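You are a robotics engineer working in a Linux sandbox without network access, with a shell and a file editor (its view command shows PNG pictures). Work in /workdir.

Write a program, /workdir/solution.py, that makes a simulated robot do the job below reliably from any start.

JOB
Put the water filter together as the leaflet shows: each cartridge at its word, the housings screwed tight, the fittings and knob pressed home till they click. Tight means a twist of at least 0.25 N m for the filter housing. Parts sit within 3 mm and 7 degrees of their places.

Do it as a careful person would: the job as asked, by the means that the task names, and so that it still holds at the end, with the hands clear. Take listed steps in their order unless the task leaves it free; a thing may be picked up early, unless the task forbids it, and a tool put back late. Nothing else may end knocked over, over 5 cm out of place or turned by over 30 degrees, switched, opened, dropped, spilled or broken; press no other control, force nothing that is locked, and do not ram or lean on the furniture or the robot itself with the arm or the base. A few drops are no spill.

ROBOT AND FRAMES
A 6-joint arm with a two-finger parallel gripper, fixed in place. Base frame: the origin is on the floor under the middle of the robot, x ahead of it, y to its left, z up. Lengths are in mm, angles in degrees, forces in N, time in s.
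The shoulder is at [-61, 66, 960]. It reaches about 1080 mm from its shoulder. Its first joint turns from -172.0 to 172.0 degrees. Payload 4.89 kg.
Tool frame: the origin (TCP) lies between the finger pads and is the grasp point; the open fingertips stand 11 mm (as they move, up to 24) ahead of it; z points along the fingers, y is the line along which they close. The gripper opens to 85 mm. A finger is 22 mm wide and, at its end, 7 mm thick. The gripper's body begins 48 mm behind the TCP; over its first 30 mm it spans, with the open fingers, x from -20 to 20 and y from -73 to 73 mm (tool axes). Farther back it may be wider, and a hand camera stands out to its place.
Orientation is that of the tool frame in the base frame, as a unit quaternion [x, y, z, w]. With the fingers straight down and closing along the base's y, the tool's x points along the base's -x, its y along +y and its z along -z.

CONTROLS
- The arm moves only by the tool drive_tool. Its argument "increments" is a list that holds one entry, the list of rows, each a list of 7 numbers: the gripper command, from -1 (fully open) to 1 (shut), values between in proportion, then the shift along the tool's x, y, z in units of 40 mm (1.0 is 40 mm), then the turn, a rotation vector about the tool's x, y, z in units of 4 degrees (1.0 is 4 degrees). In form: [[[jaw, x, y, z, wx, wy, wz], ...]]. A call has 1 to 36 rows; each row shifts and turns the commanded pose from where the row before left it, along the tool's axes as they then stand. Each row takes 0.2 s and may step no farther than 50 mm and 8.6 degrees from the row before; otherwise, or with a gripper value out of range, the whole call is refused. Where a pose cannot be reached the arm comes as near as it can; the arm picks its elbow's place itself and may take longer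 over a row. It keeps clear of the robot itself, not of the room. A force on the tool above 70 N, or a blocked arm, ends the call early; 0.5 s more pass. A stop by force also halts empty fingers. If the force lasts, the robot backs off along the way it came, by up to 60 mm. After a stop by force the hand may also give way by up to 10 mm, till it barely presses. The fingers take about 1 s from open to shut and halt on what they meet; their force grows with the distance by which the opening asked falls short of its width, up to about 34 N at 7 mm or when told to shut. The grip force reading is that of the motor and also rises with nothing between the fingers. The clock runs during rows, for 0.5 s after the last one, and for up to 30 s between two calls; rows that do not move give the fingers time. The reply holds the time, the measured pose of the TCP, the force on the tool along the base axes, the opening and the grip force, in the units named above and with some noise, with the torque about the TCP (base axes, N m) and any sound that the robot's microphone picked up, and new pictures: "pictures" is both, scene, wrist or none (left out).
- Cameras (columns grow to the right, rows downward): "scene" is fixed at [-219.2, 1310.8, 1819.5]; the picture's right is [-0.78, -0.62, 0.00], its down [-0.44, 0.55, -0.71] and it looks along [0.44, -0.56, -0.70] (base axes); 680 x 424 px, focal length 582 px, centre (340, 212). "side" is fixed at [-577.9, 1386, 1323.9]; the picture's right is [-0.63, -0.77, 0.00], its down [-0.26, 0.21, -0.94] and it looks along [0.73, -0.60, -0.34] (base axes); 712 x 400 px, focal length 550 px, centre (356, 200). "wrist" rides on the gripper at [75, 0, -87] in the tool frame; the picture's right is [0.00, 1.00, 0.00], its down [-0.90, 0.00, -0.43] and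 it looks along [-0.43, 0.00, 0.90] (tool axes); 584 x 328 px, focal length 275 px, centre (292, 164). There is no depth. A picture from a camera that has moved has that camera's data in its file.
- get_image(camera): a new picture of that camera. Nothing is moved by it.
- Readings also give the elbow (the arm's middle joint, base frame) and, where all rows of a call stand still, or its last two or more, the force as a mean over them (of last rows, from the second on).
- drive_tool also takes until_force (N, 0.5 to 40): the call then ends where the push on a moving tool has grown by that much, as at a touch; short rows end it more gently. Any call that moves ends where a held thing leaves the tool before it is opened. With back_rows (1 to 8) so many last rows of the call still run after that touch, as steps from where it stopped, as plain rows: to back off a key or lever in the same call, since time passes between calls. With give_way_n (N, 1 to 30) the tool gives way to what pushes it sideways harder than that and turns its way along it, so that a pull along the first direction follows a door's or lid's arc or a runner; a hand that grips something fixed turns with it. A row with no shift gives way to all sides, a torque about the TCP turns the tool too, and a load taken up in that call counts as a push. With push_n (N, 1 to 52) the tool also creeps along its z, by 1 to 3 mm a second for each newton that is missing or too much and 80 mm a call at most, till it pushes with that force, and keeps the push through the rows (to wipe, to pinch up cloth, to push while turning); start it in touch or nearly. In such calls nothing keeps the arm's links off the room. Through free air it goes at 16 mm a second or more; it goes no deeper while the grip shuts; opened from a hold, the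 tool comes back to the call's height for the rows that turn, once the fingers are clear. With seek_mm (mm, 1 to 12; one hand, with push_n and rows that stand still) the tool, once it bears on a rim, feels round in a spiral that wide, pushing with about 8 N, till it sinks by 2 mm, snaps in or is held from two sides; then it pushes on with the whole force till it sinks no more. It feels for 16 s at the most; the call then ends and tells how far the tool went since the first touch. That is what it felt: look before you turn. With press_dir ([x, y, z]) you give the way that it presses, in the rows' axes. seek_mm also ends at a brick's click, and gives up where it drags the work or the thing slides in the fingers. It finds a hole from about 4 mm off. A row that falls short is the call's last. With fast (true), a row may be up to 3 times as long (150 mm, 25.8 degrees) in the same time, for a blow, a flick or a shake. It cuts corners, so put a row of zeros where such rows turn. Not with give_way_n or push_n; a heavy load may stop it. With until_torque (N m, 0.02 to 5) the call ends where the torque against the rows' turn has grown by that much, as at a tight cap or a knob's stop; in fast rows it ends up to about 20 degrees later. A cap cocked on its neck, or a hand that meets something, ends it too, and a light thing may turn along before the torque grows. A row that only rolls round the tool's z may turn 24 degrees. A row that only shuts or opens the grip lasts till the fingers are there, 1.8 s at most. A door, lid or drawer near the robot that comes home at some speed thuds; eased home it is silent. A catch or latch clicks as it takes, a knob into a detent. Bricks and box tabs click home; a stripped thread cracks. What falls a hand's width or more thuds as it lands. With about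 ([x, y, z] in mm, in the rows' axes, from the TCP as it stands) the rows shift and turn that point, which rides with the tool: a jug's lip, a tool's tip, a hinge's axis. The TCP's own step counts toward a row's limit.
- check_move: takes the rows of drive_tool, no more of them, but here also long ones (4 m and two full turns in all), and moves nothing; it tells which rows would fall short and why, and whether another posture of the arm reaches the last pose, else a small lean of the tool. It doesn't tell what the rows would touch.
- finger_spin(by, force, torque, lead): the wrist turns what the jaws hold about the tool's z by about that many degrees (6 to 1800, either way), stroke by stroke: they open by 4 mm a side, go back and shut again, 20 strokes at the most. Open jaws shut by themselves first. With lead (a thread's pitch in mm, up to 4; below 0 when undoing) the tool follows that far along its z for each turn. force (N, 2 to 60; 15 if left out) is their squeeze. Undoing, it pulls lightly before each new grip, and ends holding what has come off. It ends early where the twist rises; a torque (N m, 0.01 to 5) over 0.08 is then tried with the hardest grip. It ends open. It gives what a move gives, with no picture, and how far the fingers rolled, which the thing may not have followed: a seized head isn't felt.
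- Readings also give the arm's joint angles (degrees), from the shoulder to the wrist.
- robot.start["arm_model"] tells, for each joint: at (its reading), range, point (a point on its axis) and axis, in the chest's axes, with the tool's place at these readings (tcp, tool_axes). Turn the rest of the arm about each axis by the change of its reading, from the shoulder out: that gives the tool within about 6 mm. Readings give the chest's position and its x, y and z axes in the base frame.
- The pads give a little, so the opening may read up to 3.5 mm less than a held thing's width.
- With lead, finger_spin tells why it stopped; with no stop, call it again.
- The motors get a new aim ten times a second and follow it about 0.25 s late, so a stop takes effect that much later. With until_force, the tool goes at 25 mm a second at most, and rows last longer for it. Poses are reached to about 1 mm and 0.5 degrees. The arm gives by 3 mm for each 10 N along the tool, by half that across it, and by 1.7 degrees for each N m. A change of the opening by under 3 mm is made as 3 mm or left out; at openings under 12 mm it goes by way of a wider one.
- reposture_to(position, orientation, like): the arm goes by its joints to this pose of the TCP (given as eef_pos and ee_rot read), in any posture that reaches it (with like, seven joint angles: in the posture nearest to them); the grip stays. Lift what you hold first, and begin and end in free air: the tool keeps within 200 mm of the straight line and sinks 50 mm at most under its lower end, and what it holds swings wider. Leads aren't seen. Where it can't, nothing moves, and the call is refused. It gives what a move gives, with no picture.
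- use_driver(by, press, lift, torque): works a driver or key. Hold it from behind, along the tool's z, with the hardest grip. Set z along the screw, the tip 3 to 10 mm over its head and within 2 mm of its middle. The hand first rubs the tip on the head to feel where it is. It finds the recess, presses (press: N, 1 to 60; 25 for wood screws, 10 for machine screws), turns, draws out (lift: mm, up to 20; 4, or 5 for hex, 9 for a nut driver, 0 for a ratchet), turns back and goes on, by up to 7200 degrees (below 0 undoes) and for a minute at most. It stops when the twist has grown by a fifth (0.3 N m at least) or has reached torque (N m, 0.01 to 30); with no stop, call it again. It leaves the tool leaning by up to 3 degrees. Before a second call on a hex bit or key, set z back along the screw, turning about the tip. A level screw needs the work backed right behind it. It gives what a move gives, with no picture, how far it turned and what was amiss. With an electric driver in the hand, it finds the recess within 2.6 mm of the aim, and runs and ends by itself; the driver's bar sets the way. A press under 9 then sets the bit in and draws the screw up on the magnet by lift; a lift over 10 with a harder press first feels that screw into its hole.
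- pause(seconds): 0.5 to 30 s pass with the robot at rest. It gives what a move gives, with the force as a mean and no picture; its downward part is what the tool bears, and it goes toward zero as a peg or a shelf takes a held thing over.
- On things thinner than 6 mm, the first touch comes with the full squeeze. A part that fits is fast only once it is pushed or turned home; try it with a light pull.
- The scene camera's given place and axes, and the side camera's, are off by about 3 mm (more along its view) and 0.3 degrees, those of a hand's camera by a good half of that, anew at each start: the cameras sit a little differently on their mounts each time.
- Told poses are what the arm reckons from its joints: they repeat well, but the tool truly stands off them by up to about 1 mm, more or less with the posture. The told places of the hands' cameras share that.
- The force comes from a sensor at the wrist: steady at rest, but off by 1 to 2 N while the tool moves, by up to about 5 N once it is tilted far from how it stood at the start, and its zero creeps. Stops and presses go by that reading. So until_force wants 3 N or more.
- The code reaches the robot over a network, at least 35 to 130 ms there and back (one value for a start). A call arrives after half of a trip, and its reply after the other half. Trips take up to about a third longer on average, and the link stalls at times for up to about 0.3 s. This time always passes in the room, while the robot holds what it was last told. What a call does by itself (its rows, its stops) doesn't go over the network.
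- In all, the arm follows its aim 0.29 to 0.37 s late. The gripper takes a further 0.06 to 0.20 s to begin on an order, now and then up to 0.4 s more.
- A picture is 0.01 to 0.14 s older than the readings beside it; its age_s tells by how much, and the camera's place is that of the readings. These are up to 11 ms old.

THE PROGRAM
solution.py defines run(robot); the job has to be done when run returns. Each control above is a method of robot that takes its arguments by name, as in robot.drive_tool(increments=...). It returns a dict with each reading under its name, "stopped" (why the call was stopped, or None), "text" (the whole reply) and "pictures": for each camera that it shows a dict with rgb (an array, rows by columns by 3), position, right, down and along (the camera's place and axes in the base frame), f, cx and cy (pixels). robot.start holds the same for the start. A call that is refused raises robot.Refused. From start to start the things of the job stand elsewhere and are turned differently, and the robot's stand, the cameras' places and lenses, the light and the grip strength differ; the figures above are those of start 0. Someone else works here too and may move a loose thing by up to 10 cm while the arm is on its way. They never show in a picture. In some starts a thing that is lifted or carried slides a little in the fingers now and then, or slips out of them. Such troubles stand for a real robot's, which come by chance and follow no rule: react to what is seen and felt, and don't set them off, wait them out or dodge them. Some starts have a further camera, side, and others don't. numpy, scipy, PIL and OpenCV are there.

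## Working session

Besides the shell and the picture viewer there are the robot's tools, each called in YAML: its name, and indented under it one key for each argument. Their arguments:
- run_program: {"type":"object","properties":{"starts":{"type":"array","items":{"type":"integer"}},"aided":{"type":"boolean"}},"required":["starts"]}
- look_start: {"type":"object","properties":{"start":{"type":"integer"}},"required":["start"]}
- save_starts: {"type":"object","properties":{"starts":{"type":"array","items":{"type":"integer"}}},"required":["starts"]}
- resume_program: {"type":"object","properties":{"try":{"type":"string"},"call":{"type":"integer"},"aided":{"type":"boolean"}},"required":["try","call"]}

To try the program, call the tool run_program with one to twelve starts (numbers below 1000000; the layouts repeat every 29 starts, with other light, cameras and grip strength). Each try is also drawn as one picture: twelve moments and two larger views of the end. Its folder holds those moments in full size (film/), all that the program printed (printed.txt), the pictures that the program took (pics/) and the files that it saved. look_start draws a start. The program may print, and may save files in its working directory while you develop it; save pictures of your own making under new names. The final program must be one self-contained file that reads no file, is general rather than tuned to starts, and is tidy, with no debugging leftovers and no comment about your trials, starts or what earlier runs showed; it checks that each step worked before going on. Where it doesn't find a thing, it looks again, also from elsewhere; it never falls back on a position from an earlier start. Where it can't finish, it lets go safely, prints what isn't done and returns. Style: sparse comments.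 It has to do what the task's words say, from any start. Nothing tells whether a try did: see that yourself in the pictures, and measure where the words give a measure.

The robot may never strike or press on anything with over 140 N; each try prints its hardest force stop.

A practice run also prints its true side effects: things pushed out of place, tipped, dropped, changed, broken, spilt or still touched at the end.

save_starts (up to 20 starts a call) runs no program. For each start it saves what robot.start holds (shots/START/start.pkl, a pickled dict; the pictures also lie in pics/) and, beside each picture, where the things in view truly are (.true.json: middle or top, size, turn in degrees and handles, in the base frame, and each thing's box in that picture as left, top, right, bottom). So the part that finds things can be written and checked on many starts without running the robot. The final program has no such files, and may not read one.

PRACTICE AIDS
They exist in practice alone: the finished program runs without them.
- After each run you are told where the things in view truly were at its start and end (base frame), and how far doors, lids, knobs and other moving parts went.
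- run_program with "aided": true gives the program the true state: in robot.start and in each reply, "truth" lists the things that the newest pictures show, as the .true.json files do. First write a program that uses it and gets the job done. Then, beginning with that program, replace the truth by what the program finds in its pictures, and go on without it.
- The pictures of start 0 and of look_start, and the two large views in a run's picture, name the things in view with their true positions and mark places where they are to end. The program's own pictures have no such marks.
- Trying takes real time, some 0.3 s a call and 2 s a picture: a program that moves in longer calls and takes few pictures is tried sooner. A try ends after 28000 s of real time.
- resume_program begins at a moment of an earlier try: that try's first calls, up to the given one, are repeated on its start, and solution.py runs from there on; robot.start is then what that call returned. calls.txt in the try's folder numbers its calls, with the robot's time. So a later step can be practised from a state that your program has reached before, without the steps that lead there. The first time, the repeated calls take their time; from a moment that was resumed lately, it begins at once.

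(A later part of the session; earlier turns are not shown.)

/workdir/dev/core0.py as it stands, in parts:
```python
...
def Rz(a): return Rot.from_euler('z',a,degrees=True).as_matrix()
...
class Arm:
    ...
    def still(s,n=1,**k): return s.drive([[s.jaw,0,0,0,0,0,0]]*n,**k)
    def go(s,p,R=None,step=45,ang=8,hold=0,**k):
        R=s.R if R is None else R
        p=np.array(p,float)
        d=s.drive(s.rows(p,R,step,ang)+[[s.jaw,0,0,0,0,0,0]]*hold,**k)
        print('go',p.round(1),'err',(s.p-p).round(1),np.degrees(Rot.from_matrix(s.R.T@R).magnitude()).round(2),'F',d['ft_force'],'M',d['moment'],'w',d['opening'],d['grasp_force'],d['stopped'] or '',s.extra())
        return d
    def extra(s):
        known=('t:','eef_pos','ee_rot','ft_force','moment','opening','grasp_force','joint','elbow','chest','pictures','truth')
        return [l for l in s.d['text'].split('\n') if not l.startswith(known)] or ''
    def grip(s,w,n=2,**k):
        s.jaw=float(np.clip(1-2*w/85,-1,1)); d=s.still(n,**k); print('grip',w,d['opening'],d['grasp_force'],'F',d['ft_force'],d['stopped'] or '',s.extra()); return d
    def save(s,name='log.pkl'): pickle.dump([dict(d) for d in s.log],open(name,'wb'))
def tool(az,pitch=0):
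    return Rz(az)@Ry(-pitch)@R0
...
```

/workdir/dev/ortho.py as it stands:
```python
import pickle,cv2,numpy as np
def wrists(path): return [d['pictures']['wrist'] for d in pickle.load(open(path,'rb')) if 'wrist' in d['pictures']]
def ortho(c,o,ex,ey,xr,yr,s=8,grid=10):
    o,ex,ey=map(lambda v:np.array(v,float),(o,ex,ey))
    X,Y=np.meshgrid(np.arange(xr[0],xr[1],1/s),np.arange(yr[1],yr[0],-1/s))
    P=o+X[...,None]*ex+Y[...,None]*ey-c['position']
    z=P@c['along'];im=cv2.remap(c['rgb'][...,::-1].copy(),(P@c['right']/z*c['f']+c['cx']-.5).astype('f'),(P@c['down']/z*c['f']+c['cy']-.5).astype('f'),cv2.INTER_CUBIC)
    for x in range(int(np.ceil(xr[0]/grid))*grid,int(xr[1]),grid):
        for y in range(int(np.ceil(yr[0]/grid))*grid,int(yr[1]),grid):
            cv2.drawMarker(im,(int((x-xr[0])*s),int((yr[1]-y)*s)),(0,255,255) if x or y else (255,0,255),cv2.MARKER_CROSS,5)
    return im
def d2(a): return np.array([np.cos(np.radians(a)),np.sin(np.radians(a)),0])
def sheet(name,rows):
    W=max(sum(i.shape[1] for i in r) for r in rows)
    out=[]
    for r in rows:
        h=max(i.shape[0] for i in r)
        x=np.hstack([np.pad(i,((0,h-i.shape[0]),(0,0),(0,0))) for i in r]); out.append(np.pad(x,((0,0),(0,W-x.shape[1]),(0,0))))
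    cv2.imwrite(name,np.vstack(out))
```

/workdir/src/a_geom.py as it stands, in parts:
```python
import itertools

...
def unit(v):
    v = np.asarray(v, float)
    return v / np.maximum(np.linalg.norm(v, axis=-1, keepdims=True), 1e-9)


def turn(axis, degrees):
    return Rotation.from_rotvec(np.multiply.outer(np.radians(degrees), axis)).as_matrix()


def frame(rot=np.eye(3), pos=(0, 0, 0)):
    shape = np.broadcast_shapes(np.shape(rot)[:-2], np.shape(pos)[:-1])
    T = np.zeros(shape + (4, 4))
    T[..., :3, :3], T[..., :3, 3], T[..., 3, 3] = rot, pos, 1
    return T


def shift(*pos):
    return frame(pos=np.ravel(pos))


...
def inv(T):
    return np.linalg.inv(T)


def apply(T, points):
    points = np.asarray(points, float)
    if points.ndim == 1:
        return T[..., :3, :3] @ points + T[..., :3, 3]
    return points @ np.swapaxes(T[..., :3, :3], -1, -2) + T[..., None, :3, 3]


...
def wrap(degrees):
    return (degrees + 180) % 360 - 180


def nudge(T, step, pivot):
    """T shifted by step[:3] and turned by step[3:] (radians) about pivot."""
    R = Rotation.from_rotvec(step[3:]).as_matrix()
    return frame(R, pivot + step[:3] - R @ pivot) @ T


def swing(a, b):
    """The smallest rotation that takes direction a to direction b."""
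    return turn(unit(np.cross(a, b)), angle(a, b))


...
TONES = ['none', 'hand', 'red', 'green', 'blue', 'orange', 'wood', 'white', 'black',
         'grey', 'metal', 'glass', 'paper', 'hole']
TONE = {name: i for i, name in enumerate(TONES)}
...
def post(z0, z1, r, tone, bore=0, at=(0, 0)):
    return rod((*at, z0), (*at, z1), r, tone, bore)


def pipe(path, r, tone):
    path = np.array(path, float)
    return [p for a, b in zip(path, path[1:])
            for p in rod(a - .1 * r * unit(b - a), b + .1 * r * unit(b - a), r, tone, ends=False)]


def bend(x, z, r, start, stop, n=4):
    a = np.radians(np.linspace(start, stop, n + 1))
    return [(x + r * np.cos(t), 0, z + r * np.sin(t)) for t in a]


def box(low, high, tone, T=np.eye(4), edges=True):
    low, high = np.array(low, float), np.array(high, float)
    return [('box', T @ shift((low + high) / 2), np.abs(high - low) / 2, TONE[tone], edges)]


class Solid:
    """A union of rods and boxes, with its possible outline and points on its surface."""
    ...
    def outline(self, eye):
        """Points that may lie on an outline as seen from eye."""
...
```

View /workdir/dev/m1.png

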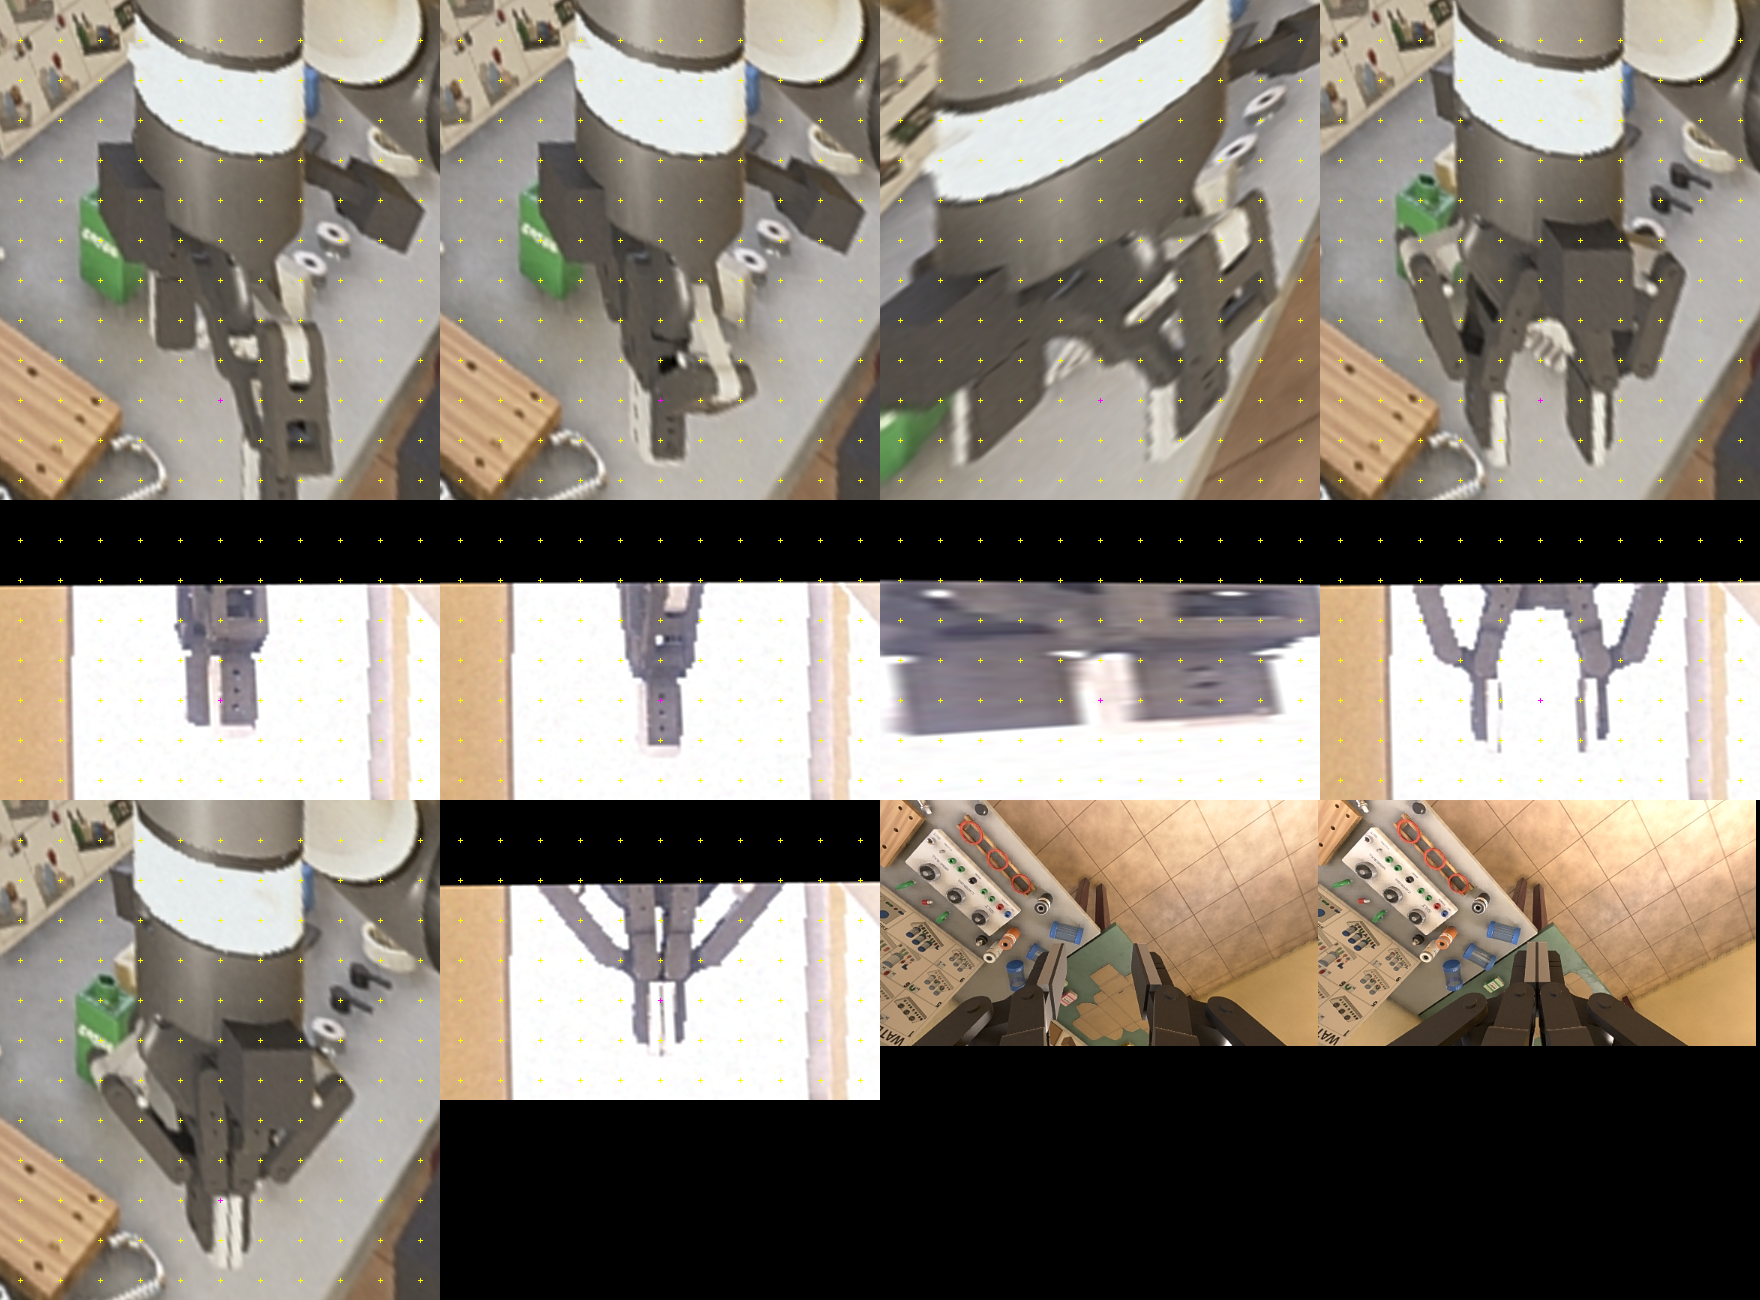

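```bash
cd /workdir; cat > src/b_hand.py <<'E'


# ---------------------------------------------------------------- the hand

def tip_reach(width):
    """How far the fingertips stand ahead of the TCP."""
    return np.sqrt(57.5 ** 2 - (width / 2 - 5.5) ** 2) - 33


def bar(a, b, half_x, half_thick):
    a, b = np.array([0., *a]), np.array([0., *b])
    z = unit(b - a)
    return box((-half_x, -half_thick, 0), (half_x, half_thick, np.linalg.norm(b - a)), 'hand',
               frame(np.column_stack([X, np.cross(z, X), z]), a), edges=False)


@functools.cache
def finger_pieces(width):
    y, z = width / 2, tip_reach(width)
    pieces = []
    for s in (-1, 1):
        pieces += box((-11, s * y, z - 37.5), (11, s * (y + 7.5), z), 'hand')
        pieces += box((-8, s * y, z - 37.5), (8, s * (y + 12), z - 6), 'hand', edges=False)
        pieces += bar((s * (y + 7), z - 36), (s * (y + 7), z - 50), 15, 7)
        pieces += bar((s * (y + 7), z - 44), (s * (y + 25), z - 50), 14, 7)
        pieces += bar((s * (y + 25), z - 44), (s * (57 + width / 9), -62 - width / 4.5), 15, 7)
        pieces += bar((s * (y + 7), z - 44), (s * 13, -75), 19.5, 7)
    return pieces


BODY = (box((-20, -30, -80), (20, 30, -48), 'hand', edges=False)
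        + box((-20, -66, -95), (20, 66, -62), 'hand', edges=False)
        + post(-200, -78, 42, 'hand') + post(-300, -200, 45, 'hand')
        + box((-60, -22, -115), (-20, 22, -62), 'hand', edges=False))
CAMERA = (box((-17, -22, -32), (17, 22, 2), 'hand', frame(turn(Y, -25.5), (75, 0, -87)), edges=False)
          + box((40, -10, -130), (75, 10, -100), 'hand', edges=False))


@functools.cache
def fingers(width):
    return Solid(finger_pieces(width))


@functools.cache
def hand(width):
    return Solid(finger_pieces(width) + BODY + CAMERA)
E
sed -i 's/^import itertools/import functools\nimport itertools/' src/a_geom.py
cat > src/c_view.py <<'E'


# ---------------------------------------------------------------- pictures

def ramp(x, low, high):
    return np.clip((x - low) / (high - low), 0, 1)


def sample(image, uv):
    uv = np.asarray(uv, np.float32)
    flat = uv.reshape(-1, 2)
    rows = -(-len(flat) // 4096)
    grid = np.zeros((rows * 4096 if rows > 1 else max(len(flat), 1), 2), np.float32)
    grid[:len(flat)] = flat
    out = cv2.remap(image, grid.reshape(max(rows, 1), -1, 2), None, cv2.INTER_LINEAR,
                    borderMode=cv2.BORDER_REPLICATE)
    return out.reshape(len(grid), -1)[:len(flat)].reshape(uv.shape[:-1] + image.shape[2:])


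def camera_pose(picture):
    axes = np.column_stack([picture[k] for k in ('right', 'down', 'along')])
    return frame(Rotation.from_matrix(axes).as_matrix(), picture['position'])


class View:
    """A picture with its camera, its colour classes and, on the wrist, the fingers before it."""

    def __init__(self, picture, mount=None, width=85):
        self.rgb = np.asarray(picture['rgb'])
        self.f, self.middle = picture['f'], np.array([picture['cx'], picture['cy']]) - .5
        self.size = np.array(self.rgb.shape[1::-1])
        self.told = camera_pose(picture)
        self.tool = None if mount is None else self.told @ inv(mount)
        self.fingers = None if mount is None else fingers(round(width))
        self.screens = []
        self.correct(np.eye(4))
        self.classify()

    def correct(self, error):
        self.pose = self.told @ error
        self.eye, self.R = self.pose[:3, 3], self.pose[:3, :3]

    def classify(self):
        rgb = self.rgb.astype(np.float32)
        smooth = cv2.GaussianBlur(rgb, (0, 0), .7)
        few = smooth[::4, ::4].reshape(-1, 3)
        few = few[(few.max(1) > 55) & (few.max(1) < 245)]
        logs = np.log(few + 1)
        tint = logs - logs.mean(1, keepdims=True)
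        cast = np.array([.08, 0, -.08])
        for width in (.15, .1, .06, .06):
            weight = np.exp(-np.sum((tint - cast) ** 2, 1) / (2 * width ** 2)) + 1e-12
            cast = weight @ tint / weight.sum()
        self.level = float(np.exp(weight @ logs.mean(1) / weight.sum()))
        gain = np.exp(-cast).astype(np.float32)
        balanced = smooth * (gain + (1 - gain) * ramp(smooth.min(2, keepdims=True), 215, 250))
        hue, _, value = cv2.split(cv2.cvtColor(balanced, cv2.COLOR_RGB2HSV))
        sat = (value - balanced.min(2)) / (value + 8)
        light = value / self.level

        def band(middle, half, soft):
            return ramp(np.abs(wrap(hue - middle)), half + soft, half)

        plain = ramp(sat, .42, .27)
        tones = np.ones((len(TONES),) + hue.shape, np.float32)
        tones[TONE['red']] = band(0, 13, 6) * ramp(sat, .3, .5)
        tones[TONE['green']] = band(125, 40, 20) * ramp(sat, .18, .38)
        tones[TONE['blue']] = band(218, 22, 15) * ramp(sat, .22, .42)
        tones[TONE['glass']] = band(218, 30, 20) * ramp(sat, .06, .2)
        tones[TONE['orange']] = band(21, 7, 6) * ramp(sat, .4, .56)
        tones[TONE['wood']] = band(30, 12, 8) * ramp(sat, .17, .3) * ramp(sat, .78, .65)
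        tones[TONE['paper']] = band(35, 18, 15) * ramp(sat, .05, .13) * ramp(sat, .5, .38)
        tones[TONE['white']] = plain * ramp(light, .35, .65)
        tones[TONE['grey']] = plain
        tones[TONE['black']] = ramp(light, .85, .55) * ramp(sat, .5, .35)
        tones[TONE['hole']] = tones[TONE['hand']] = ramp(light, 1.1, .7)
        self.tones, self.light, self.sat = tones, light, sat
        self.colour = cv2.GaussianBlur(rgb, (0, 0), .55)

    def project(self, points):
        p = (np.asarray(points, float) - self.eye) @ self.R
        return self.f * p[..., :2] / np.maximum(p[..., 2:], 1e-3) + self.middle

    def rays(self, uv):
        uv = (np.asarray(uv, float) - self.middle) / self.f
        return unit(np.concatenate([uv, np.ones_like(uv[..., :1])], -1) @ self.R.T)

    def ground(self, uv, z):
        ray = self.rays(uv)
        return self.eye + ray * ((z - self.eye[2]) / np.minimum(ray[..., 2], -1e-6))[..., None]

    def inside(self, uv, margin=2):
        return np.all((uv >= margin) & (uv <= self.size - 1 - margin), -1)

    def cast(self, solid, T, rays):
        return solid.cast(apply(inv(T), self.eye), rays @ T[:3, :3])

    def screened(self, rays, others=()):
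        """How far each ray goes before it meets the fingers or one of the others."""
        depth = np.full(len(rays), np.inf)
        for solid, T in ([(self.fingers, self.tool)] if self.fingers else []) + list(others):
            depth = np.minimum(depth, self.cast(solid, T, rays)[0])
        return depth

    def shows(self, points, others=(), margin=4):
        points = np.asarray(points, float).reshape(-1, 3)
        reach = np.linalg.norm(points - self.eye, axis=1)
        return (self.inside(self.project(points), margin)
                & (self.screened(unit(points - self.eye), others) > reach - 2))

    def tone_at(self, tone, uv):
        """How well the picture at uv (points by places by 2) suits each point's tone."""
        out = np.ones(uv.shape[:-1], np.float32)
        for t in np.unique(tone[tone > 0]):
            out[tone == t] = sample(self.tones[t], uv[tone == t])
        return out


# ---------------------------------------------------------------- fitting models to pictures

BRIGHTNESS = np.array([{'hand': -2, 'black': -2, 'hole': -2, 'white': 1}.get(t, 0) for t in TONES])
VIVID = np.array([t in ('red', 'green', 'blue', 'orange', 'wood', 'paper') for t in TONES])


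class Outline:
    """The edges that a solid at pose T should show in a view."""

    def __init__(self, view, solid, T, others=()):
        self.view = view
        points = apply(T, solid.outline(apply(inv(T), view.eye)))
        uv = view.project(points)
        index = np.flatnonzero(view.inside(uv, 3))
        points, uv = points[index], uv[index]
        run = view.project(points + .1 * solid.runs[index] @ T[:3, :3].T) - uv
        normal = unit(run[:, ::-1] * [1, -1])
        reach = np.linalg.norm(points - view.eye, axis=1)
        keep = np.linalg.norm(run, axis=1) > .02 * view.f / reach
        rays = view.rays(np.vstack([uv - .3 * normal, uv + .3 * normal, uv - 1.6 * normal, uv + 1.6 * normal]))
        depth, piece = (x.reshape(4, -1) for x in view.cast(solid, T, rays))
        mine = (piece[:2] == solid.owner[index]) & (depth[:2] > reach - 4) & (depth[:2] < reach + 4)
        flip = mine[1] & ~mine[0]
        tone = solid.tone[piece]
        inner, outer = np.where(flip, tone[3], tone[2]), np.where(flip, tone[2], tone[3])
        keep &= (mine[0] ^ mine[1]) & (tone[0] != tone[1]) & (inner != outer) & (inner > 0)
        keep &= (tone[0] == tone[2]) & (tone[1] == tone[3]) & (inner != TONE['glass'])
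        keep &= depth[:2].min(0) > reach - 4
        normal[flip] *= -1
        keep = np.flatnonzero(keep)
        rays = view.rays(np.vstack([uv[keep] - 2 * normal[keep], uv[keep] + 2 * normal[keep]]))
        keep = keep[view.screened(rays, others).reshape(2, -1).min(0) > reach[keep]]
        self.index, self.points, self.uv, self.normal = index[keep], points[keep], uv[keep], normal[keep]
        self.inner, self.outer = inner[keep], outer[keep]

    def __len__(self):
        return len(self.index)

    def evidence(self, uv):
        """How much each place (points by places by 2) looks like its edge, and the contrast there."""
        view, n = self.view, self.normal[:, None]
        step = sample(view.colour, uv - .7 * n) - sample(view.colour, uv + .7 * n)
        contrast = np.sqrt(np.sum(step ** 2, -1)) / view.level
        within, without = uv - 1.7 * n, uv + 1.7 * n
        suits, spills = view.tone_at(self.inner, within), view.tone_at(self.inner, without)
        beyond = view.tone_at(self.outer, without)
        rise = sample(view.light, within) - sample(view.light, without)
        sign = np.sign(BRIGHTNESS[self.inner] - BRIGHTNESS[self.outer])[:, None]
        vivid, vivid_beyond = VIVID[self.inner][:, None], VIVID[self.outer][:, None]
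        gate = np.where(vivid, np.clip(suits - spills * (self.outer != TONE['hole'])[:, None], 0, 1),
                        suits * np.where(vivid_beyond | (sign == 0), 1, ramp(sign * rise, -.02, .08)))
        gate = gate * (.3 + .7 * beyond)
        return gate * contrast ** 2 / (contrast ** 2 + .1 ** 2), contrast

    def search(self, span):
        """For each point: where along its normal the edge lies, and how sure that is."""
        s = np.arange(-np.ceil(span) - .5, np.ceil(span) + .6, .5)
        strength, contrast = self.evidence(self.uv[:, None] + s[:, None] * self.normal[:, None])
        left, mid, right = contrast[:, :-2], contrast[:, 1:-1], contrast[:, 2:]
        strength = strength[:, 1:-1] * ((mid >= left) & (mid > right))
        k = np.argmax(strength * (mid + .02) ** .25 * np.exp(-.5 * (s[1:-1] / span) ** 2), 1)
        i = np.arange(len(k))
        fine = .25 * (left - right)[i, k] / np.minimum((left - 2 * mid + right)[i, k], -1e-6)
        return s[1:-1][k] + np.clip(fine, -.3, .3), strength[i, k]

    def rates(self):
        """How the edge's place (px) changes as each point moves (mm)."""
        view = self.view
        p = (self.points - view.eye) @ view.R
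        g = np.column_stack([self.normal, -np.sum(self.normal * p[:, :2], 1) / p[:, 2]])
        return (g * (view.f / p[:, 2:])) @ view.R.T
E
cat > dev/shape.py <<'E'
import sys,pickle
for f in ('a_geom','b_hand','c_view'): exec(open(f'/workdir/src/{f}.py').read())
from ortho import sheet
st=pickle.load(open('/workdir/shots/0/start.pkl','rb'))
MOUNT=inv(frame(Rotation.from_quat(st['ee_rot']).as_matrix(),st['eef_pos']))@camera_pose(st['pictures']['wrist'])
def views(path): return [View(d['pictures']['wrist'],MOUNT,d['opening']) for d in pickle.load(open(path,'rb')) if 'wrist' in d['pictures'] and 'opening' in d]
def draw(v,solid,T,s=4,pad=12,others=()):
    o=Outline(v,solid,T,others)
    if not len(o): return np.zeros((10,10,3),np.uint8)
    lo=np.maximum(o.uv.min(0)-pad,0).astype(int);hi=np.minimum(o.uv.max(0)+pad,v.size).astype(int)
    im=cv2.resize(v.rgb[lo[1]:hi[1],lo[0]:hi[0],::-1],None,fx=s,fy=s,interpolation=cv2.INTER_CUBIC)
    r,w=o.search(1.5)
    for p,ww in zip(o.uv,w): cv2.circle(im,tuple(((p-lo+.5)*s).astype(int)),1,(0,255,0) if ww>.4 else (255,0,255),-1)
    return im
def shapefit(make,P,free,T,V,E=np.eye(4),cam=False,spans=(6,5,4,3,3,2,2,1.5,1.5,1.5),sig=(50,50,50,1,1,1),perview=0):
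    P=dict(P);T=T.copy();E=E.copy()
    for span in spans:
        S=make(**P);n=12+len(free);A=np.zeros((n,n));b=np.zeros(n);res=[]
        Sd=[make(**{**P,k:P[k]+1e-4}) for k in free]
        for v in V:
            v.correct(E);o=Outline(v,S,T)
            if len(o)<3: continue
            r,w=o.search(span);g=o.rates();eye=apply(inv(T),v.eye)
            J=np.zeros((len(r),n));J[:,:3]=g;J[:,3:6]=np.cross(o.points-T[:3,3],g)
            if cam: J[:,6:9]=-g@v.R;J[:,9:12]=-np.cross(o.points-v.eye,g)@v.R
            p0=S.outline(eye)[o.index]
            for i,s in enumerate(Sd):
                q=s.outline(eye)
                if len(q)==len(S.spots): J[:,12+i]=np.sum((q[o.index]-p0)@T[:3,:3].T*g,1)/1e-4
            w=w/(1+(r/(span/3))**2);A+=J.T@(J*w[:,None]);b+=J.T@(w*r);res+=list(r[w>.2])
        A+=np.diag(np.r_[1/np.array(sig)**2,[.1]*3,[1e4]*3,[1.]*len(free)])
        x=np.linalg.solve(A,b);T=nudge(T,x[:6],T[:3,3]);E=E@nudge(np.eye(4),x[6:12],np.zeros(3))
        for i,k in enumerate(free): P[k]+=x[12+i]
    for v in V: v.correct(E)
    print('n',len(res),'mad',np.median(np.abs(res)).round(2),'pos',T[:3,3].round(2),'eul',Rotation.from_matrix(T[:3,:3]).as_euler('ZYX',degrees=True).round(2))
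    print({k:round(float(v),2) for k,v in P.items()})
    if cam: print('cam',E[:3,3].round(2),Rotation.from_matrix(E[:3,:3]).as_rotvec(degrees=True).round(3))
    return P,T,E
E
cat > dev/s1.py <<'E'
from shape import *
print(MOUNT.round(4))
V=views('runs/005_start0/log.pkl')
def base(h,ny,nx,nr,nh,py,ph,pr,gr,x1,x2,x3,x4,kx,kr,kh,hr,sx,sy):
    p=box((-sx,-sy,0),(sx,sy,h),'white')
    for x in(-nx,0,nx): p+=post(h,nh,nr,'grey',at=(x,ny))
    for x,r,t in((-x1,pr,'blue'),(-x2,pr,'red'),(-x3,gr,'green'),(-x4,gr,'green'),(0,pr,'black'),(x4,gr,'green'),(x3,gr,'green'),(x1,pr,'metal')):
        p+=post(h,ph,r,t,at=(x,py))
    p+=post(h,kh,kr,'grey',at=(kx,py))
    return Solid(p)
P=dict(h=22.1,ny=33,nx=88,nr=23.1,nh=44.2,py=-42,ph=34.2,pr=9.1,gr=8.1,x1=133,x2=104,x3=72,x4=44,kx=104,kr=4.1,kh=38.2,hr=5,sx=148.1,sy=70.1)
T=frame(turn(Z,-91),(416,556,740))
P,T,E=shapefit(base,P,[k for k in P if k not in('py','hr')],T,V[:10]+V[11:13],cam=True,sig=(50,50,1e-3,1e-5,1e-5,1),spans=(8,8,6,6,5,4,3,3,2,2,1.5,1.5,1.5,1.5))
pickle.dump((P,T,E),open('dev/cal0.pkl','wb'))
sheet('dev/m1.png',[[draw(V[1],base(**P),T,3)],[draw(V[3],base(**P),T,2),draw(V[6],base(**P),T,2)]])
E
python3 dev/s1.py
```

```text
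[[ 0.000e+00 -9.028e-01 -4.300e-01  7.540e+01]
 [ 1.000e+00 -1.000e-04  3.000e-04  0.000e+00]
 [-3.000e-04 -4.300e-01  9.028e-01 -8.680e+01]
 [ 0.000e+00  0.000e+00  0.000e+00  1.000e+00]]
n 3482 mad 0.27 pos [415.54 556.45 740.  ] eul [-90.99   0.    -0.  ]
{'h': 26.98, 'ny': 30.44, 'nx': 84.86, 'nr': 21.6, 'nh': 43.91, 'py': -42.0, 'ph': 39.33, 'pr': 8.69, 'gr': 7.75, 'x1': 130.04, 'x2': 100.08, 'x3': 67.93, 'x4': 39.95, 'kx': 97.9, 'kr': 3.82, 'kh': 40.62, 'hr': 5.0, 'sx': 146.14, 'sy': 68.71}
cam [-0.07  0.01  5.35] [-0.135  0.021 -0.035]
```

View /workdir/dev/m1.png

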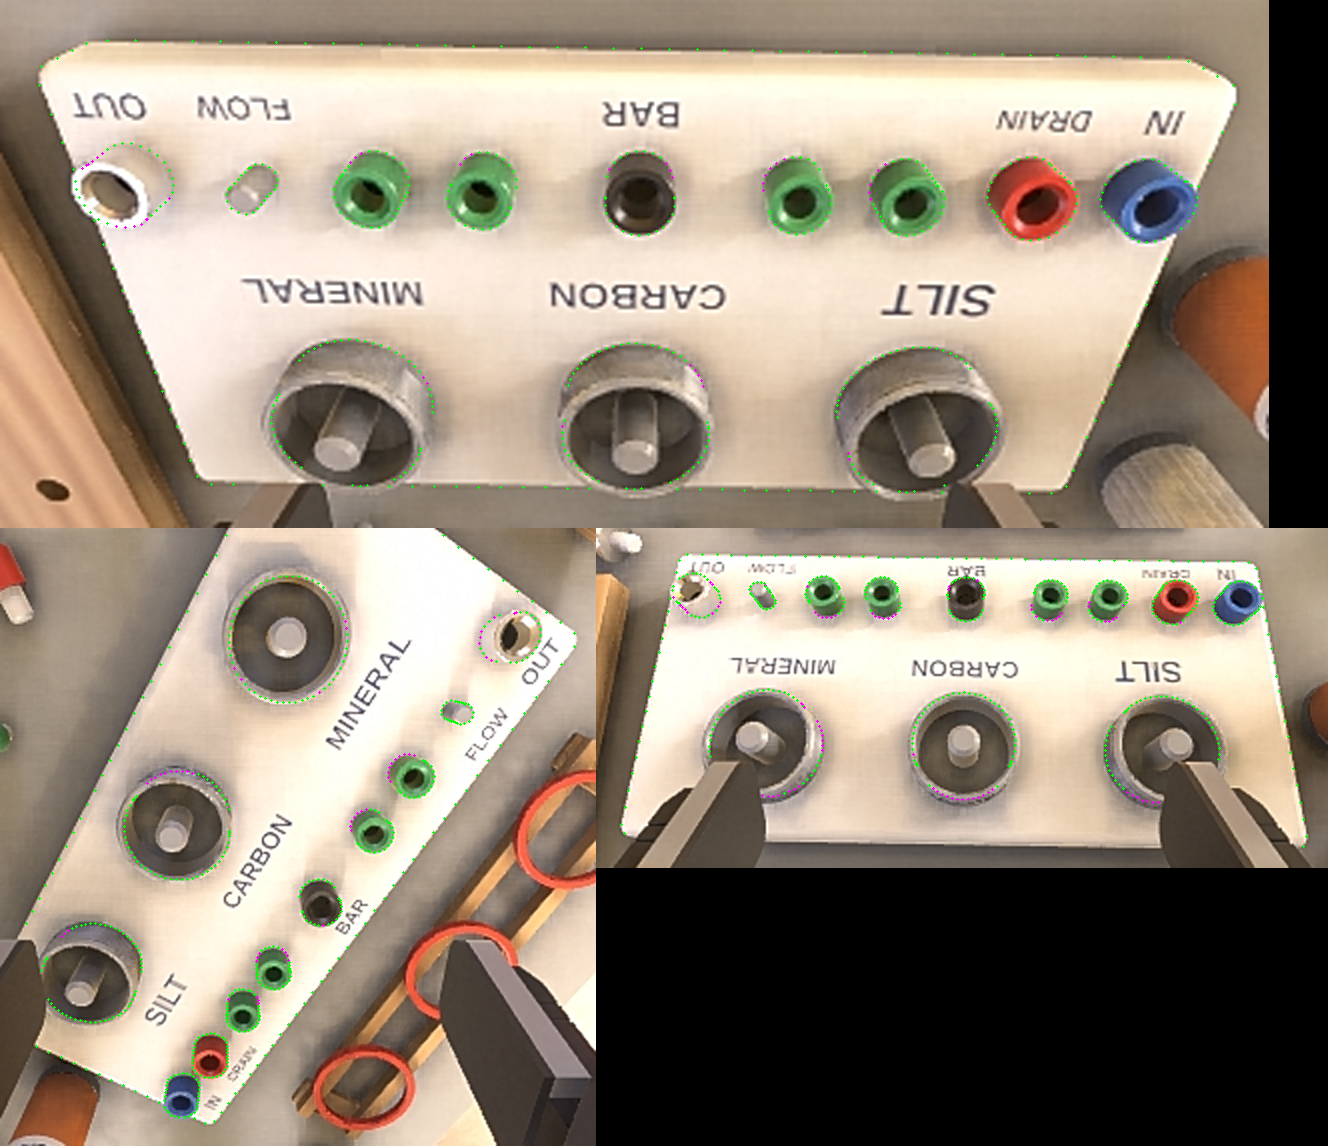

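```bash
cd /workdir; cat > dev/s2.py <<'E'
from shape import *
V=views('runs/005_start0/log.pkl')
def base(h,ny,nx,nr,nh,py,ph,pr,gr,x1,x2,x3,x4,kx,kr,kh,hr,sx,sy,ni,qr,qh,gi):
    p=box((-sx,-sy,0),(sx,sy,h),'white')
    for x in(-nx,0,nx): p+=post(h,nh,nr,'grey',at=(x,ny))+post(nh,nh+.05,ni,'hole',at=(x,ny))+post(nh,qh,qr,'grey',at=(x,ny))
    for x,r,t in((-x1,pr,'blue'),(-x2,pr,'red'),(-x3,gr,'green'),(-x4,gr,'green'),(0,pr,'black'),(x4,gr,'green'),(x3,gr,'green'),(x1,pr,'metal')):
        p+=post(h,ph,r,t,at=(x,py))
    p+=post(h,kh,kr,'grey',at=(kx,py))
    return Solid(p)
P=dict(h=27,ny=31,nx=85,nr=23.6,nh=47.2,py=-42,ph=39.2,pr=8.9,gr=7.9,x1=130,x2=100,x3=68,x4=40,kx=98,kr=4.1,kh=40.6,hr=5,sx=146.5,sy=69,ni=20.5,qr=6,qh=57,gi=4)
T=frame(turn(Z,-91),(415.5,556.4,740))
E=shift(0,0,5.)
P,T,E=shapefit(base,P,[k for k in P if k not in('py','hr','gi')],T,V[:10]+V[11:13],E=E,cam=True,sig=(50,50,1e-3,1e-5,1e-5,1),spans=(3,3,3,2,2,2,2,1.5,1.5,1.5,1.5))
pickle.dump((P,T,E),open('dev/cal0.pkl','wb'))
ims=[draw(V[1],base(**P),T,2)]
def seal(r,ri,h): return Solid(post(0,h,r,'red',ri))
P,T,_=shapefit(seal,dict(r=28.5,ri=24,h=5),['r','ri','h'],frame(pos=(283,560,752)),V[10:13],E=E);ims.append(draw(V[11],seal(**P),T,3))
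def stop(sr,sl,r,l): return Solid(post(0,sl,sr,'white')+post(sl,l,r,'red'))
T=frame(turn(Z,143+90)@turn(X,-90),(555,509,748))@shift(0,0,-14)
for T in (T,frame(turn(Z,143+90)@turn(X,90),(555,509,748))@shift(0,0,-14)):
    P,T,_=shapefit(stop,dict(sr=5,sl=12,r=8,l=28),['sr','sl','r','l'],T,[V[i] for i in(23,24,25,26,27,8)],E=E);ims.append(draw(V[24],stop(**P),T,4))
def link(sr,sl,cr,cl,r,br,top,x): return Solid(sum([post(0,sl,sr,'white',at=(s,0))+post(sl,cl,cr,'green',at=(s,0)) for s in(-x,x)],[])+pipe([(-x,0,cl-2)]+bend(-x+br,top-br,br,180,90)+bend(x-br,top-br,br,90,0)+[(x,0,cl-2)],r,'green'))
P,T,_=shapefit(link,dict(sr=4.4,sl=12,cr=7.2,cl=22,r=6,br=9,top=40,x=14),['sr','sl','cr','cl','r','br','top','x'],frame(turn(Z,-20),(546,442,740)),[V[i] for i in(23,24,25,8,9,0)],E=E);ims.append(draw(V[25],link(**P),T,4))
def elbow(sr,sl,r,l,ar,az,al): return Solid(post(0,sl,sr,'white')+post(sl,l,r,'blue')+rod((0,0,az),(-al,0,az),ar,'blue')+rod((-al,0,az),(-25,0,az),5.5,'white'))
T=frame(turn(Z,125),(560,162,748))@frame(np.column_stack([X,Z,-Y]),(9,19,0))
P,T,_=shapefit(elbow,dict(sr=5.2,sl=12,r=8,l=38,ar=7,az=29,al=22),['sr','sl','r','l','ar','az','al'],T,V[18:23],E=E);ims.append(draw(V[20],elbow(**P),T,4))
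rows=[ims];ims=[]
def spout(sr,sl,fr,fl,cr,cl,r,br,top,w,end): return Solid(post(0,sl,sr,'white')+post(sl,fl,fr,'metal')+post(fl,cl,cr,'metal')+pipe([(0,0,cl)]+bend(br,top-br,br,180,90)+bend(w-br,top-br,br,90,0)+[(w,0,end)],r,'metal'))
T=frame(turn(Z,-90),(331,311,749))@frame(turn(Z,-14)@np.column_stack([Y,Z,X]),(-69,-2,3))
P,T,_=shapefit(spout,dict(sr=5.2,sl=12,fr=12,fl=15,cr=8,cl=34,r=4.6,br=17,top=123,w=45,end=93),'sr sl fr fl cr cl r br top w end'.split(),T,V[13:18],E=E,spans=(9,8,7,6,5,4,3,3,2,2,1.5,1.5));ims.append(draw(V[13],spout(**P),T,3))
def knob(r,h,r0,h0): return Solid(post(0,h0,r0,'black')+post(h0,h,r,'black'))
p=V[29].ground(np.array([313,156.]),760);print(p)
P,T,_=shapefit(knob,dict(r=13,h=20,r0=12,h0=12),['r','h','r0'],frame(pos=(*p[:2],740)),[V[i] for i in(10,11,29,30,31)],E=E,sig=(50,50,1e-3,1e-5,1e-5,1));ims.append(draw(V[30],knob(**P),T,4))
def gauge(sr,sl,cr,cl,r,h,fr): return Solid(post(0,sl,sr,'white')+post(sl,cl,cr,'metal')+post(cl,h,r,'black')+post(h,h+.1,fr,'white'))
G=dict(sr=5.2,sl=12,cr=7,cl=21,r=17,h=35,fr=15)
P,T,_=shapefit(gauge,G,['r','h','fr','cl'],frame(pos=(545,645,740)),[V[i] for i in(27,7,8,23,0,2)],E=E,sig=(50,50,1e-3,1e-5,1e-5,1));ims.append(draw(V[27],gauge(**P),T,4))
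P,T,_=shapefit(gauge,P,['sr','cr','sl'],frame(turn(X,180),(536,698,775)),[V[i] for i in(28,33)],E=E,sig=(50,50,1e-3,1e-5,1e-5,1));ims.append(draw(V[28],gauge(**P),T,4))
rows.append(ims);ims=[]
def hous(r,m,g,c,h,b): return Solid(post(0,m,r,'blue',b)+post(m,c,g,'glass')+post(c,h,r,'blue'))
a=V[34].ground(np.array([340,112.]),768);b=V[34].ground(np.array([235,200.]),768);z=unit(b-a)
P,T,_=shapefit(hous,dict(r=28.5,m=18,g=27,c=84,h=98,b=24),['r','m','c','h','b'],frame(swing(Z,z),np.array([280,848,768.5])-49*z),V[32:38],E=E,spans=(9,8,7,6,5,4,3,3,2,2,1.5,1.5));ims.append(draw(V[34],hous(**P),T,2))
def cart(r,h,t,tr,b,l0,l1,c): return Solid(post(0,c,r,'grey')+post(c,l0,r-.5,'black')+post(l0,l1,r-.4,'white')+post(l1,t,r-.5,'black')+post(t,h,r,'grey')+post(h,h+.05,tr,'black',b))
P,T,_=shapefit(cart,dict(r=19,h=86,t=80,tr=17,b=10,l0=48,l1=66,c=6),['r','h','t','tr','b','l0','l1'],frame(pos=(259,729,740)),[V[i] for i in(32,33,34,36)],E=E,sig=(50,50,1e-3,1e-5,1e-5,1));ims.append(draw(V[34],cart(**P),T,3))
rows.append(ims)
sheet('dev/m1.png',rows)
E
python3 dev/s2.py
```

```text
n 7016 mad 0.18 pos [415.55 556.58 740.  ] eul [-90.9   0.   -0. ]
{'h': 27.7, 'ny': 31.89, 'nx': 85.98, 'nr': 23.59, 'nh': 44.31, 'py': -42.0, 'ph': 39.43, 'pr': 8.76, 'gr': 7.81, 'x1': 129.87, 'x2': 99.93, 'x3': 67.99, 'x4': 40.0, 'kx': 98.09, 'kr': 3.88, 'kh': 40.61, 'hr': 5.0, 'sx': 145.82, 'sy': 68.54, 'ni': 20.12, 'qr': 6.66, 'qh': 51.47, 'gi': 4.0}
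cam [-0.3   0.02  5.06] [-0.136  0.066 -0.094]
n 380 mad 0.24 pos [282.67 560.23 752.28] eul [ 0.   -0.61 -0.23]
{'r': 28.46, 'ri': 24.21, 'h': 4.62}
n 328 mad 0.21 pos [544.19 516.94 747.64] eul [-126.64    0.    -90.61]
{'sr': 4.97, 'sl': 11.48, 'r': 7.57, 'l': 26.48}
n 66 mad 0.26 pos [566.45 500.01 747.59] eul [-1.2842e+02 -5.0000e-02  9.0650e+01]
{'sr': 6.43, 'sl': 8.16, 'r': 7.67, 'l': 28.0}
n 352 mad 0.16 pos [545.58 442.33 740.84] eul [-20.2    0.31  -0.13]
{'sr': 4.15, 'sl': 10.63, 'cr': 6.66, 'cl': 19.56, 'r': 5.7, 'br': 8.92, 'top': 36.26, 'x': 14.09}
n 372 mad 0.26 pos [539.99 158.52 747.64] eul [125.66  -3.51  89.89]
{'sr': 5.08, 'sl': 11.53, 'r': 7.99, 'l': 36.15, 'ar': 6.69, 'az': 28.2, 'al': 22.2}
n 773 mad 0.35 pos [329.45 377.19 752.37] eul [-15.83  -6.45  93.14]
{'sr': 4.99, 'sl': 11.83, 'fr': 11.8, 'fl': 11.87, 'cr': 7.98, 'cl': 32.05, 'r': 2.96, 'br': 18.62, 'top': 119.89, 'w': 45.9, 'end': 93.0}
[220.06792926 451.911779   760.        ]
n 222 mad 0.15 pos [220.65 452.01 740.  ] eul [-0. -0.  0.]
{'r': 12.95, 'h': 15.27, 'r0': 12.95, 'h0': 12.0}
n 557 mad 0.11 pos [544.56 645.55 740.  ] eul [ 0. -0.  0.]
{'sr': 5.2, 'sl': 12.0, 'cr': 7.0, 'cl': 21.23, 'r': 16.74, 'h': 34.55, 'fr': 14.9}
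n 129 mad 0.34 pos [535.3  698.19 775.  ] eul [ -0.   0. 180.]
{'sr': 5.03, 'sl': 15.38, 'cr': 5.28, 'cl': 21.23, 'r': 16.74, 'h': 34.55, 'fr': 14.9}
n 451 mad 0.29 pos [251.42 887.52 768.99] eul [36.34 42.56 90.78]
{'r': 27.83, 'm': 17.38, 'g': 27.0, 'c': 81.61, 'h': 97.54, 'b': 22.3}
n 1145 mad 0.19 pos [258.62 728.7  740.  ] eul [-0. -0. -0.]
{'r': 18.77, 'h': 85.53, 't': 77.09, 'tr': 16.88, 'b': 10.06, 'l0': 50.27, 'l1': 64.9, 'c': 6.0}
```

View /workdir/dev/m1.png

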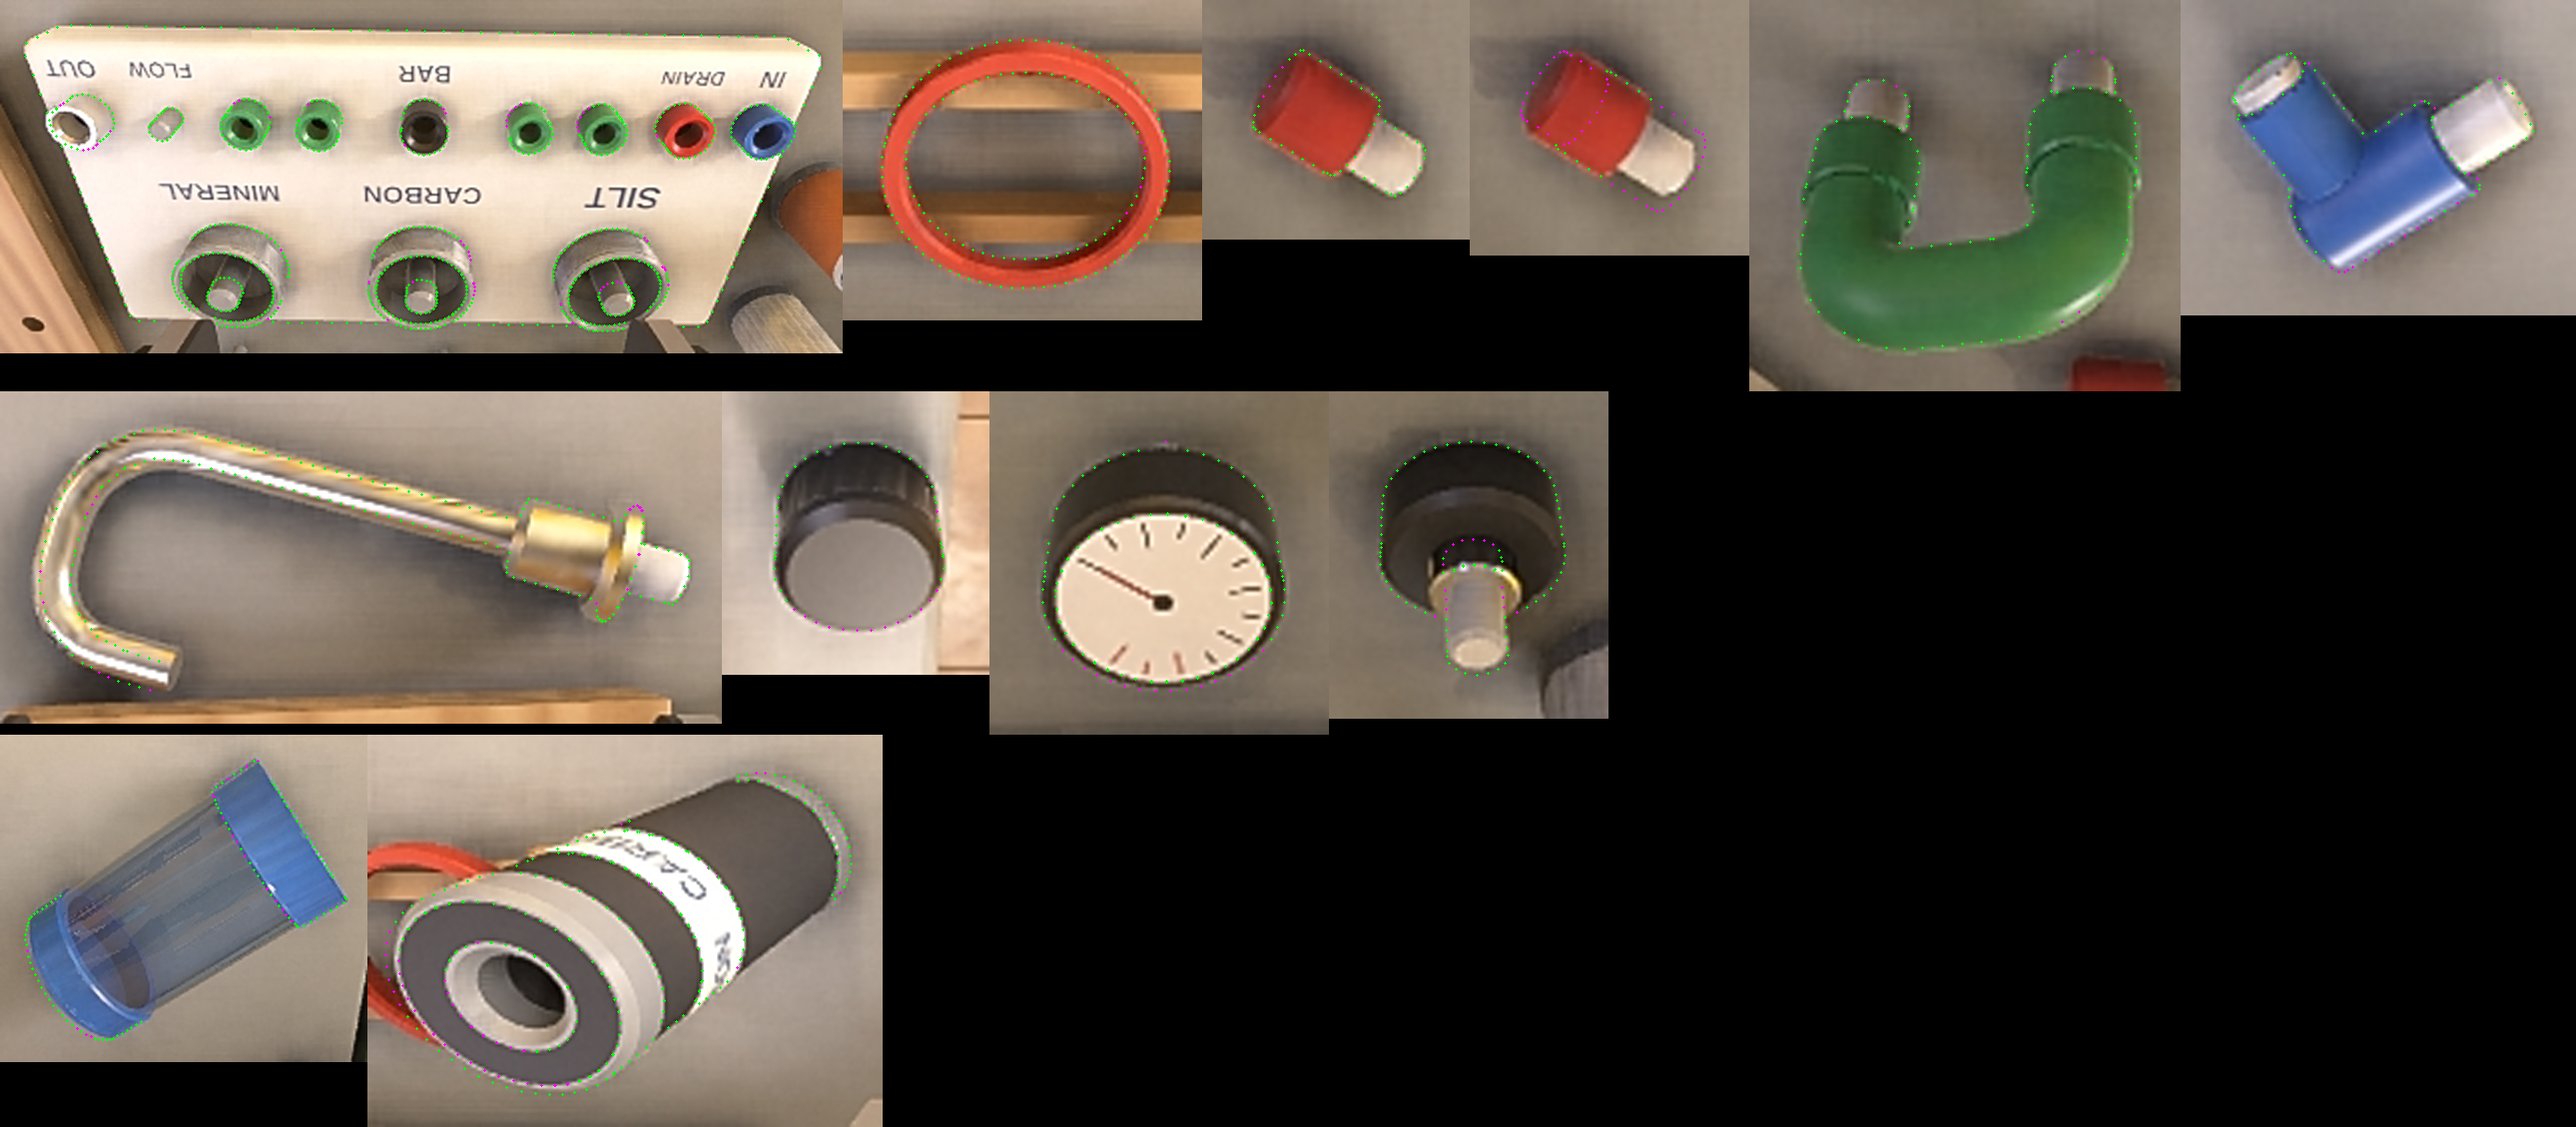

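```bash
cd /workdir; cat > dev/e2h.py <<'E'
BR=Rz(-90.9);BP=np.array([415.55,556.58,740])
def L(x,y,z): return BP+BR@[x,y,z]
def tip(w): return np.sqrt(57.5**2-(w/2-5.5)**2)-33
def tr(a,name):
    for t in a.d.get('truth',[]):
        if name in t['name']: print('   truth',t['name'],t['centre'],(BR.T@(t['centre']-BP)).round(1),t['yaw'],t['tilt'],t['foot_top_z'])
def hop(a,p,R,z=900,**k):
    a.go([a.p[0],a.p[1],z]); a.go([p[0],p[1],z],R); return a.go(p,R,**k)
E
cat > dev/e2.py <<'E'
def run(robot):
    a=Arm(robot)
    cam=np.array([-577.9,1386,1323.9]);P=np.array([20,640,1180.]);az=np.degrees(np.arctan2(*(P-cam)[1::-1]))+180
    for dz in (0,-90):
        for w in (85,20):
            a.go(P,tool(az+dz,0),hold=1); a.grip(w); d=robot.get_image(camera='side'); a.log.append({**a.d,'pictures':d['pictures']})
    R=tool(-.9)
    a.grip(70)
    hop(a,[282.7,560.2,752+tip(57)+.3],R,hold=1,pictures='wrist')
    a.grip(58); a.grip(55,pictures='wrist')
    a.go(a.p+[0,0,40],pictures='wrist');tr(a,'seal')
    hop(a,L(0,32,58+tip(57)),R,z=850,hold=1,pictures='wrist');tr(a,'seal')
    a.go(L(0,32,28+tip(57)),R,step=2,until_force=4,pictures='wrist');tr(a,'seal')
    a.grip(70); a.go(a.p+[0,0,60],pictures='wrist');tr(a,'seal')
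    # carbon
    hop(a,[258.6,728.7,826+tip(38)-25],R);a.grip(0,pictures='wrist')
    hop(a,L(0,32,60+86+tip(38)-25),R,z=930,hold=1,pictures='wrist');tr(a,'carbon')
    a.go(L(0,32,20+86+tip(38)-25),R,step=2,until_force=8,pictures='wrist');tr(a,'carbon')
    a.still(3,push_n=25);print(a.p,a.d['ft_force'],a.extra())
    a.grip(60); a.go(a.p+[0,0,60],pictures='wrist');tr(a,'carbon')
    # link, across its length
    a.grip(56);Rl=tool(-20.2+90)
    hop(a,[545.6,442.3,740+14+tip(41)],Rl,z=930);a.grip(0,pictures='wrist')
    hop(a,L(54,-42,48+14+tip(41)),R,z=930,hold=1,pictures='wrist');tr(a,'link')
    a.go(L(54,-42,20+14+tip(41)),R,step=1,until_force=5,pictures='wrist');tr(a,'link')
    for f in (10,15,20,30): a.still(3,push_n=f);print(f,a.p,a.d['ft_force'],a.extra())
    a.grip(56); a.go(a.p+[0,0,60],pictures='wrist');tr(a,'link')
    a.save()
E
cat dev/core0.py dev/e2h.py dev/e2.py > solution.py
```

```text
(no output)
```

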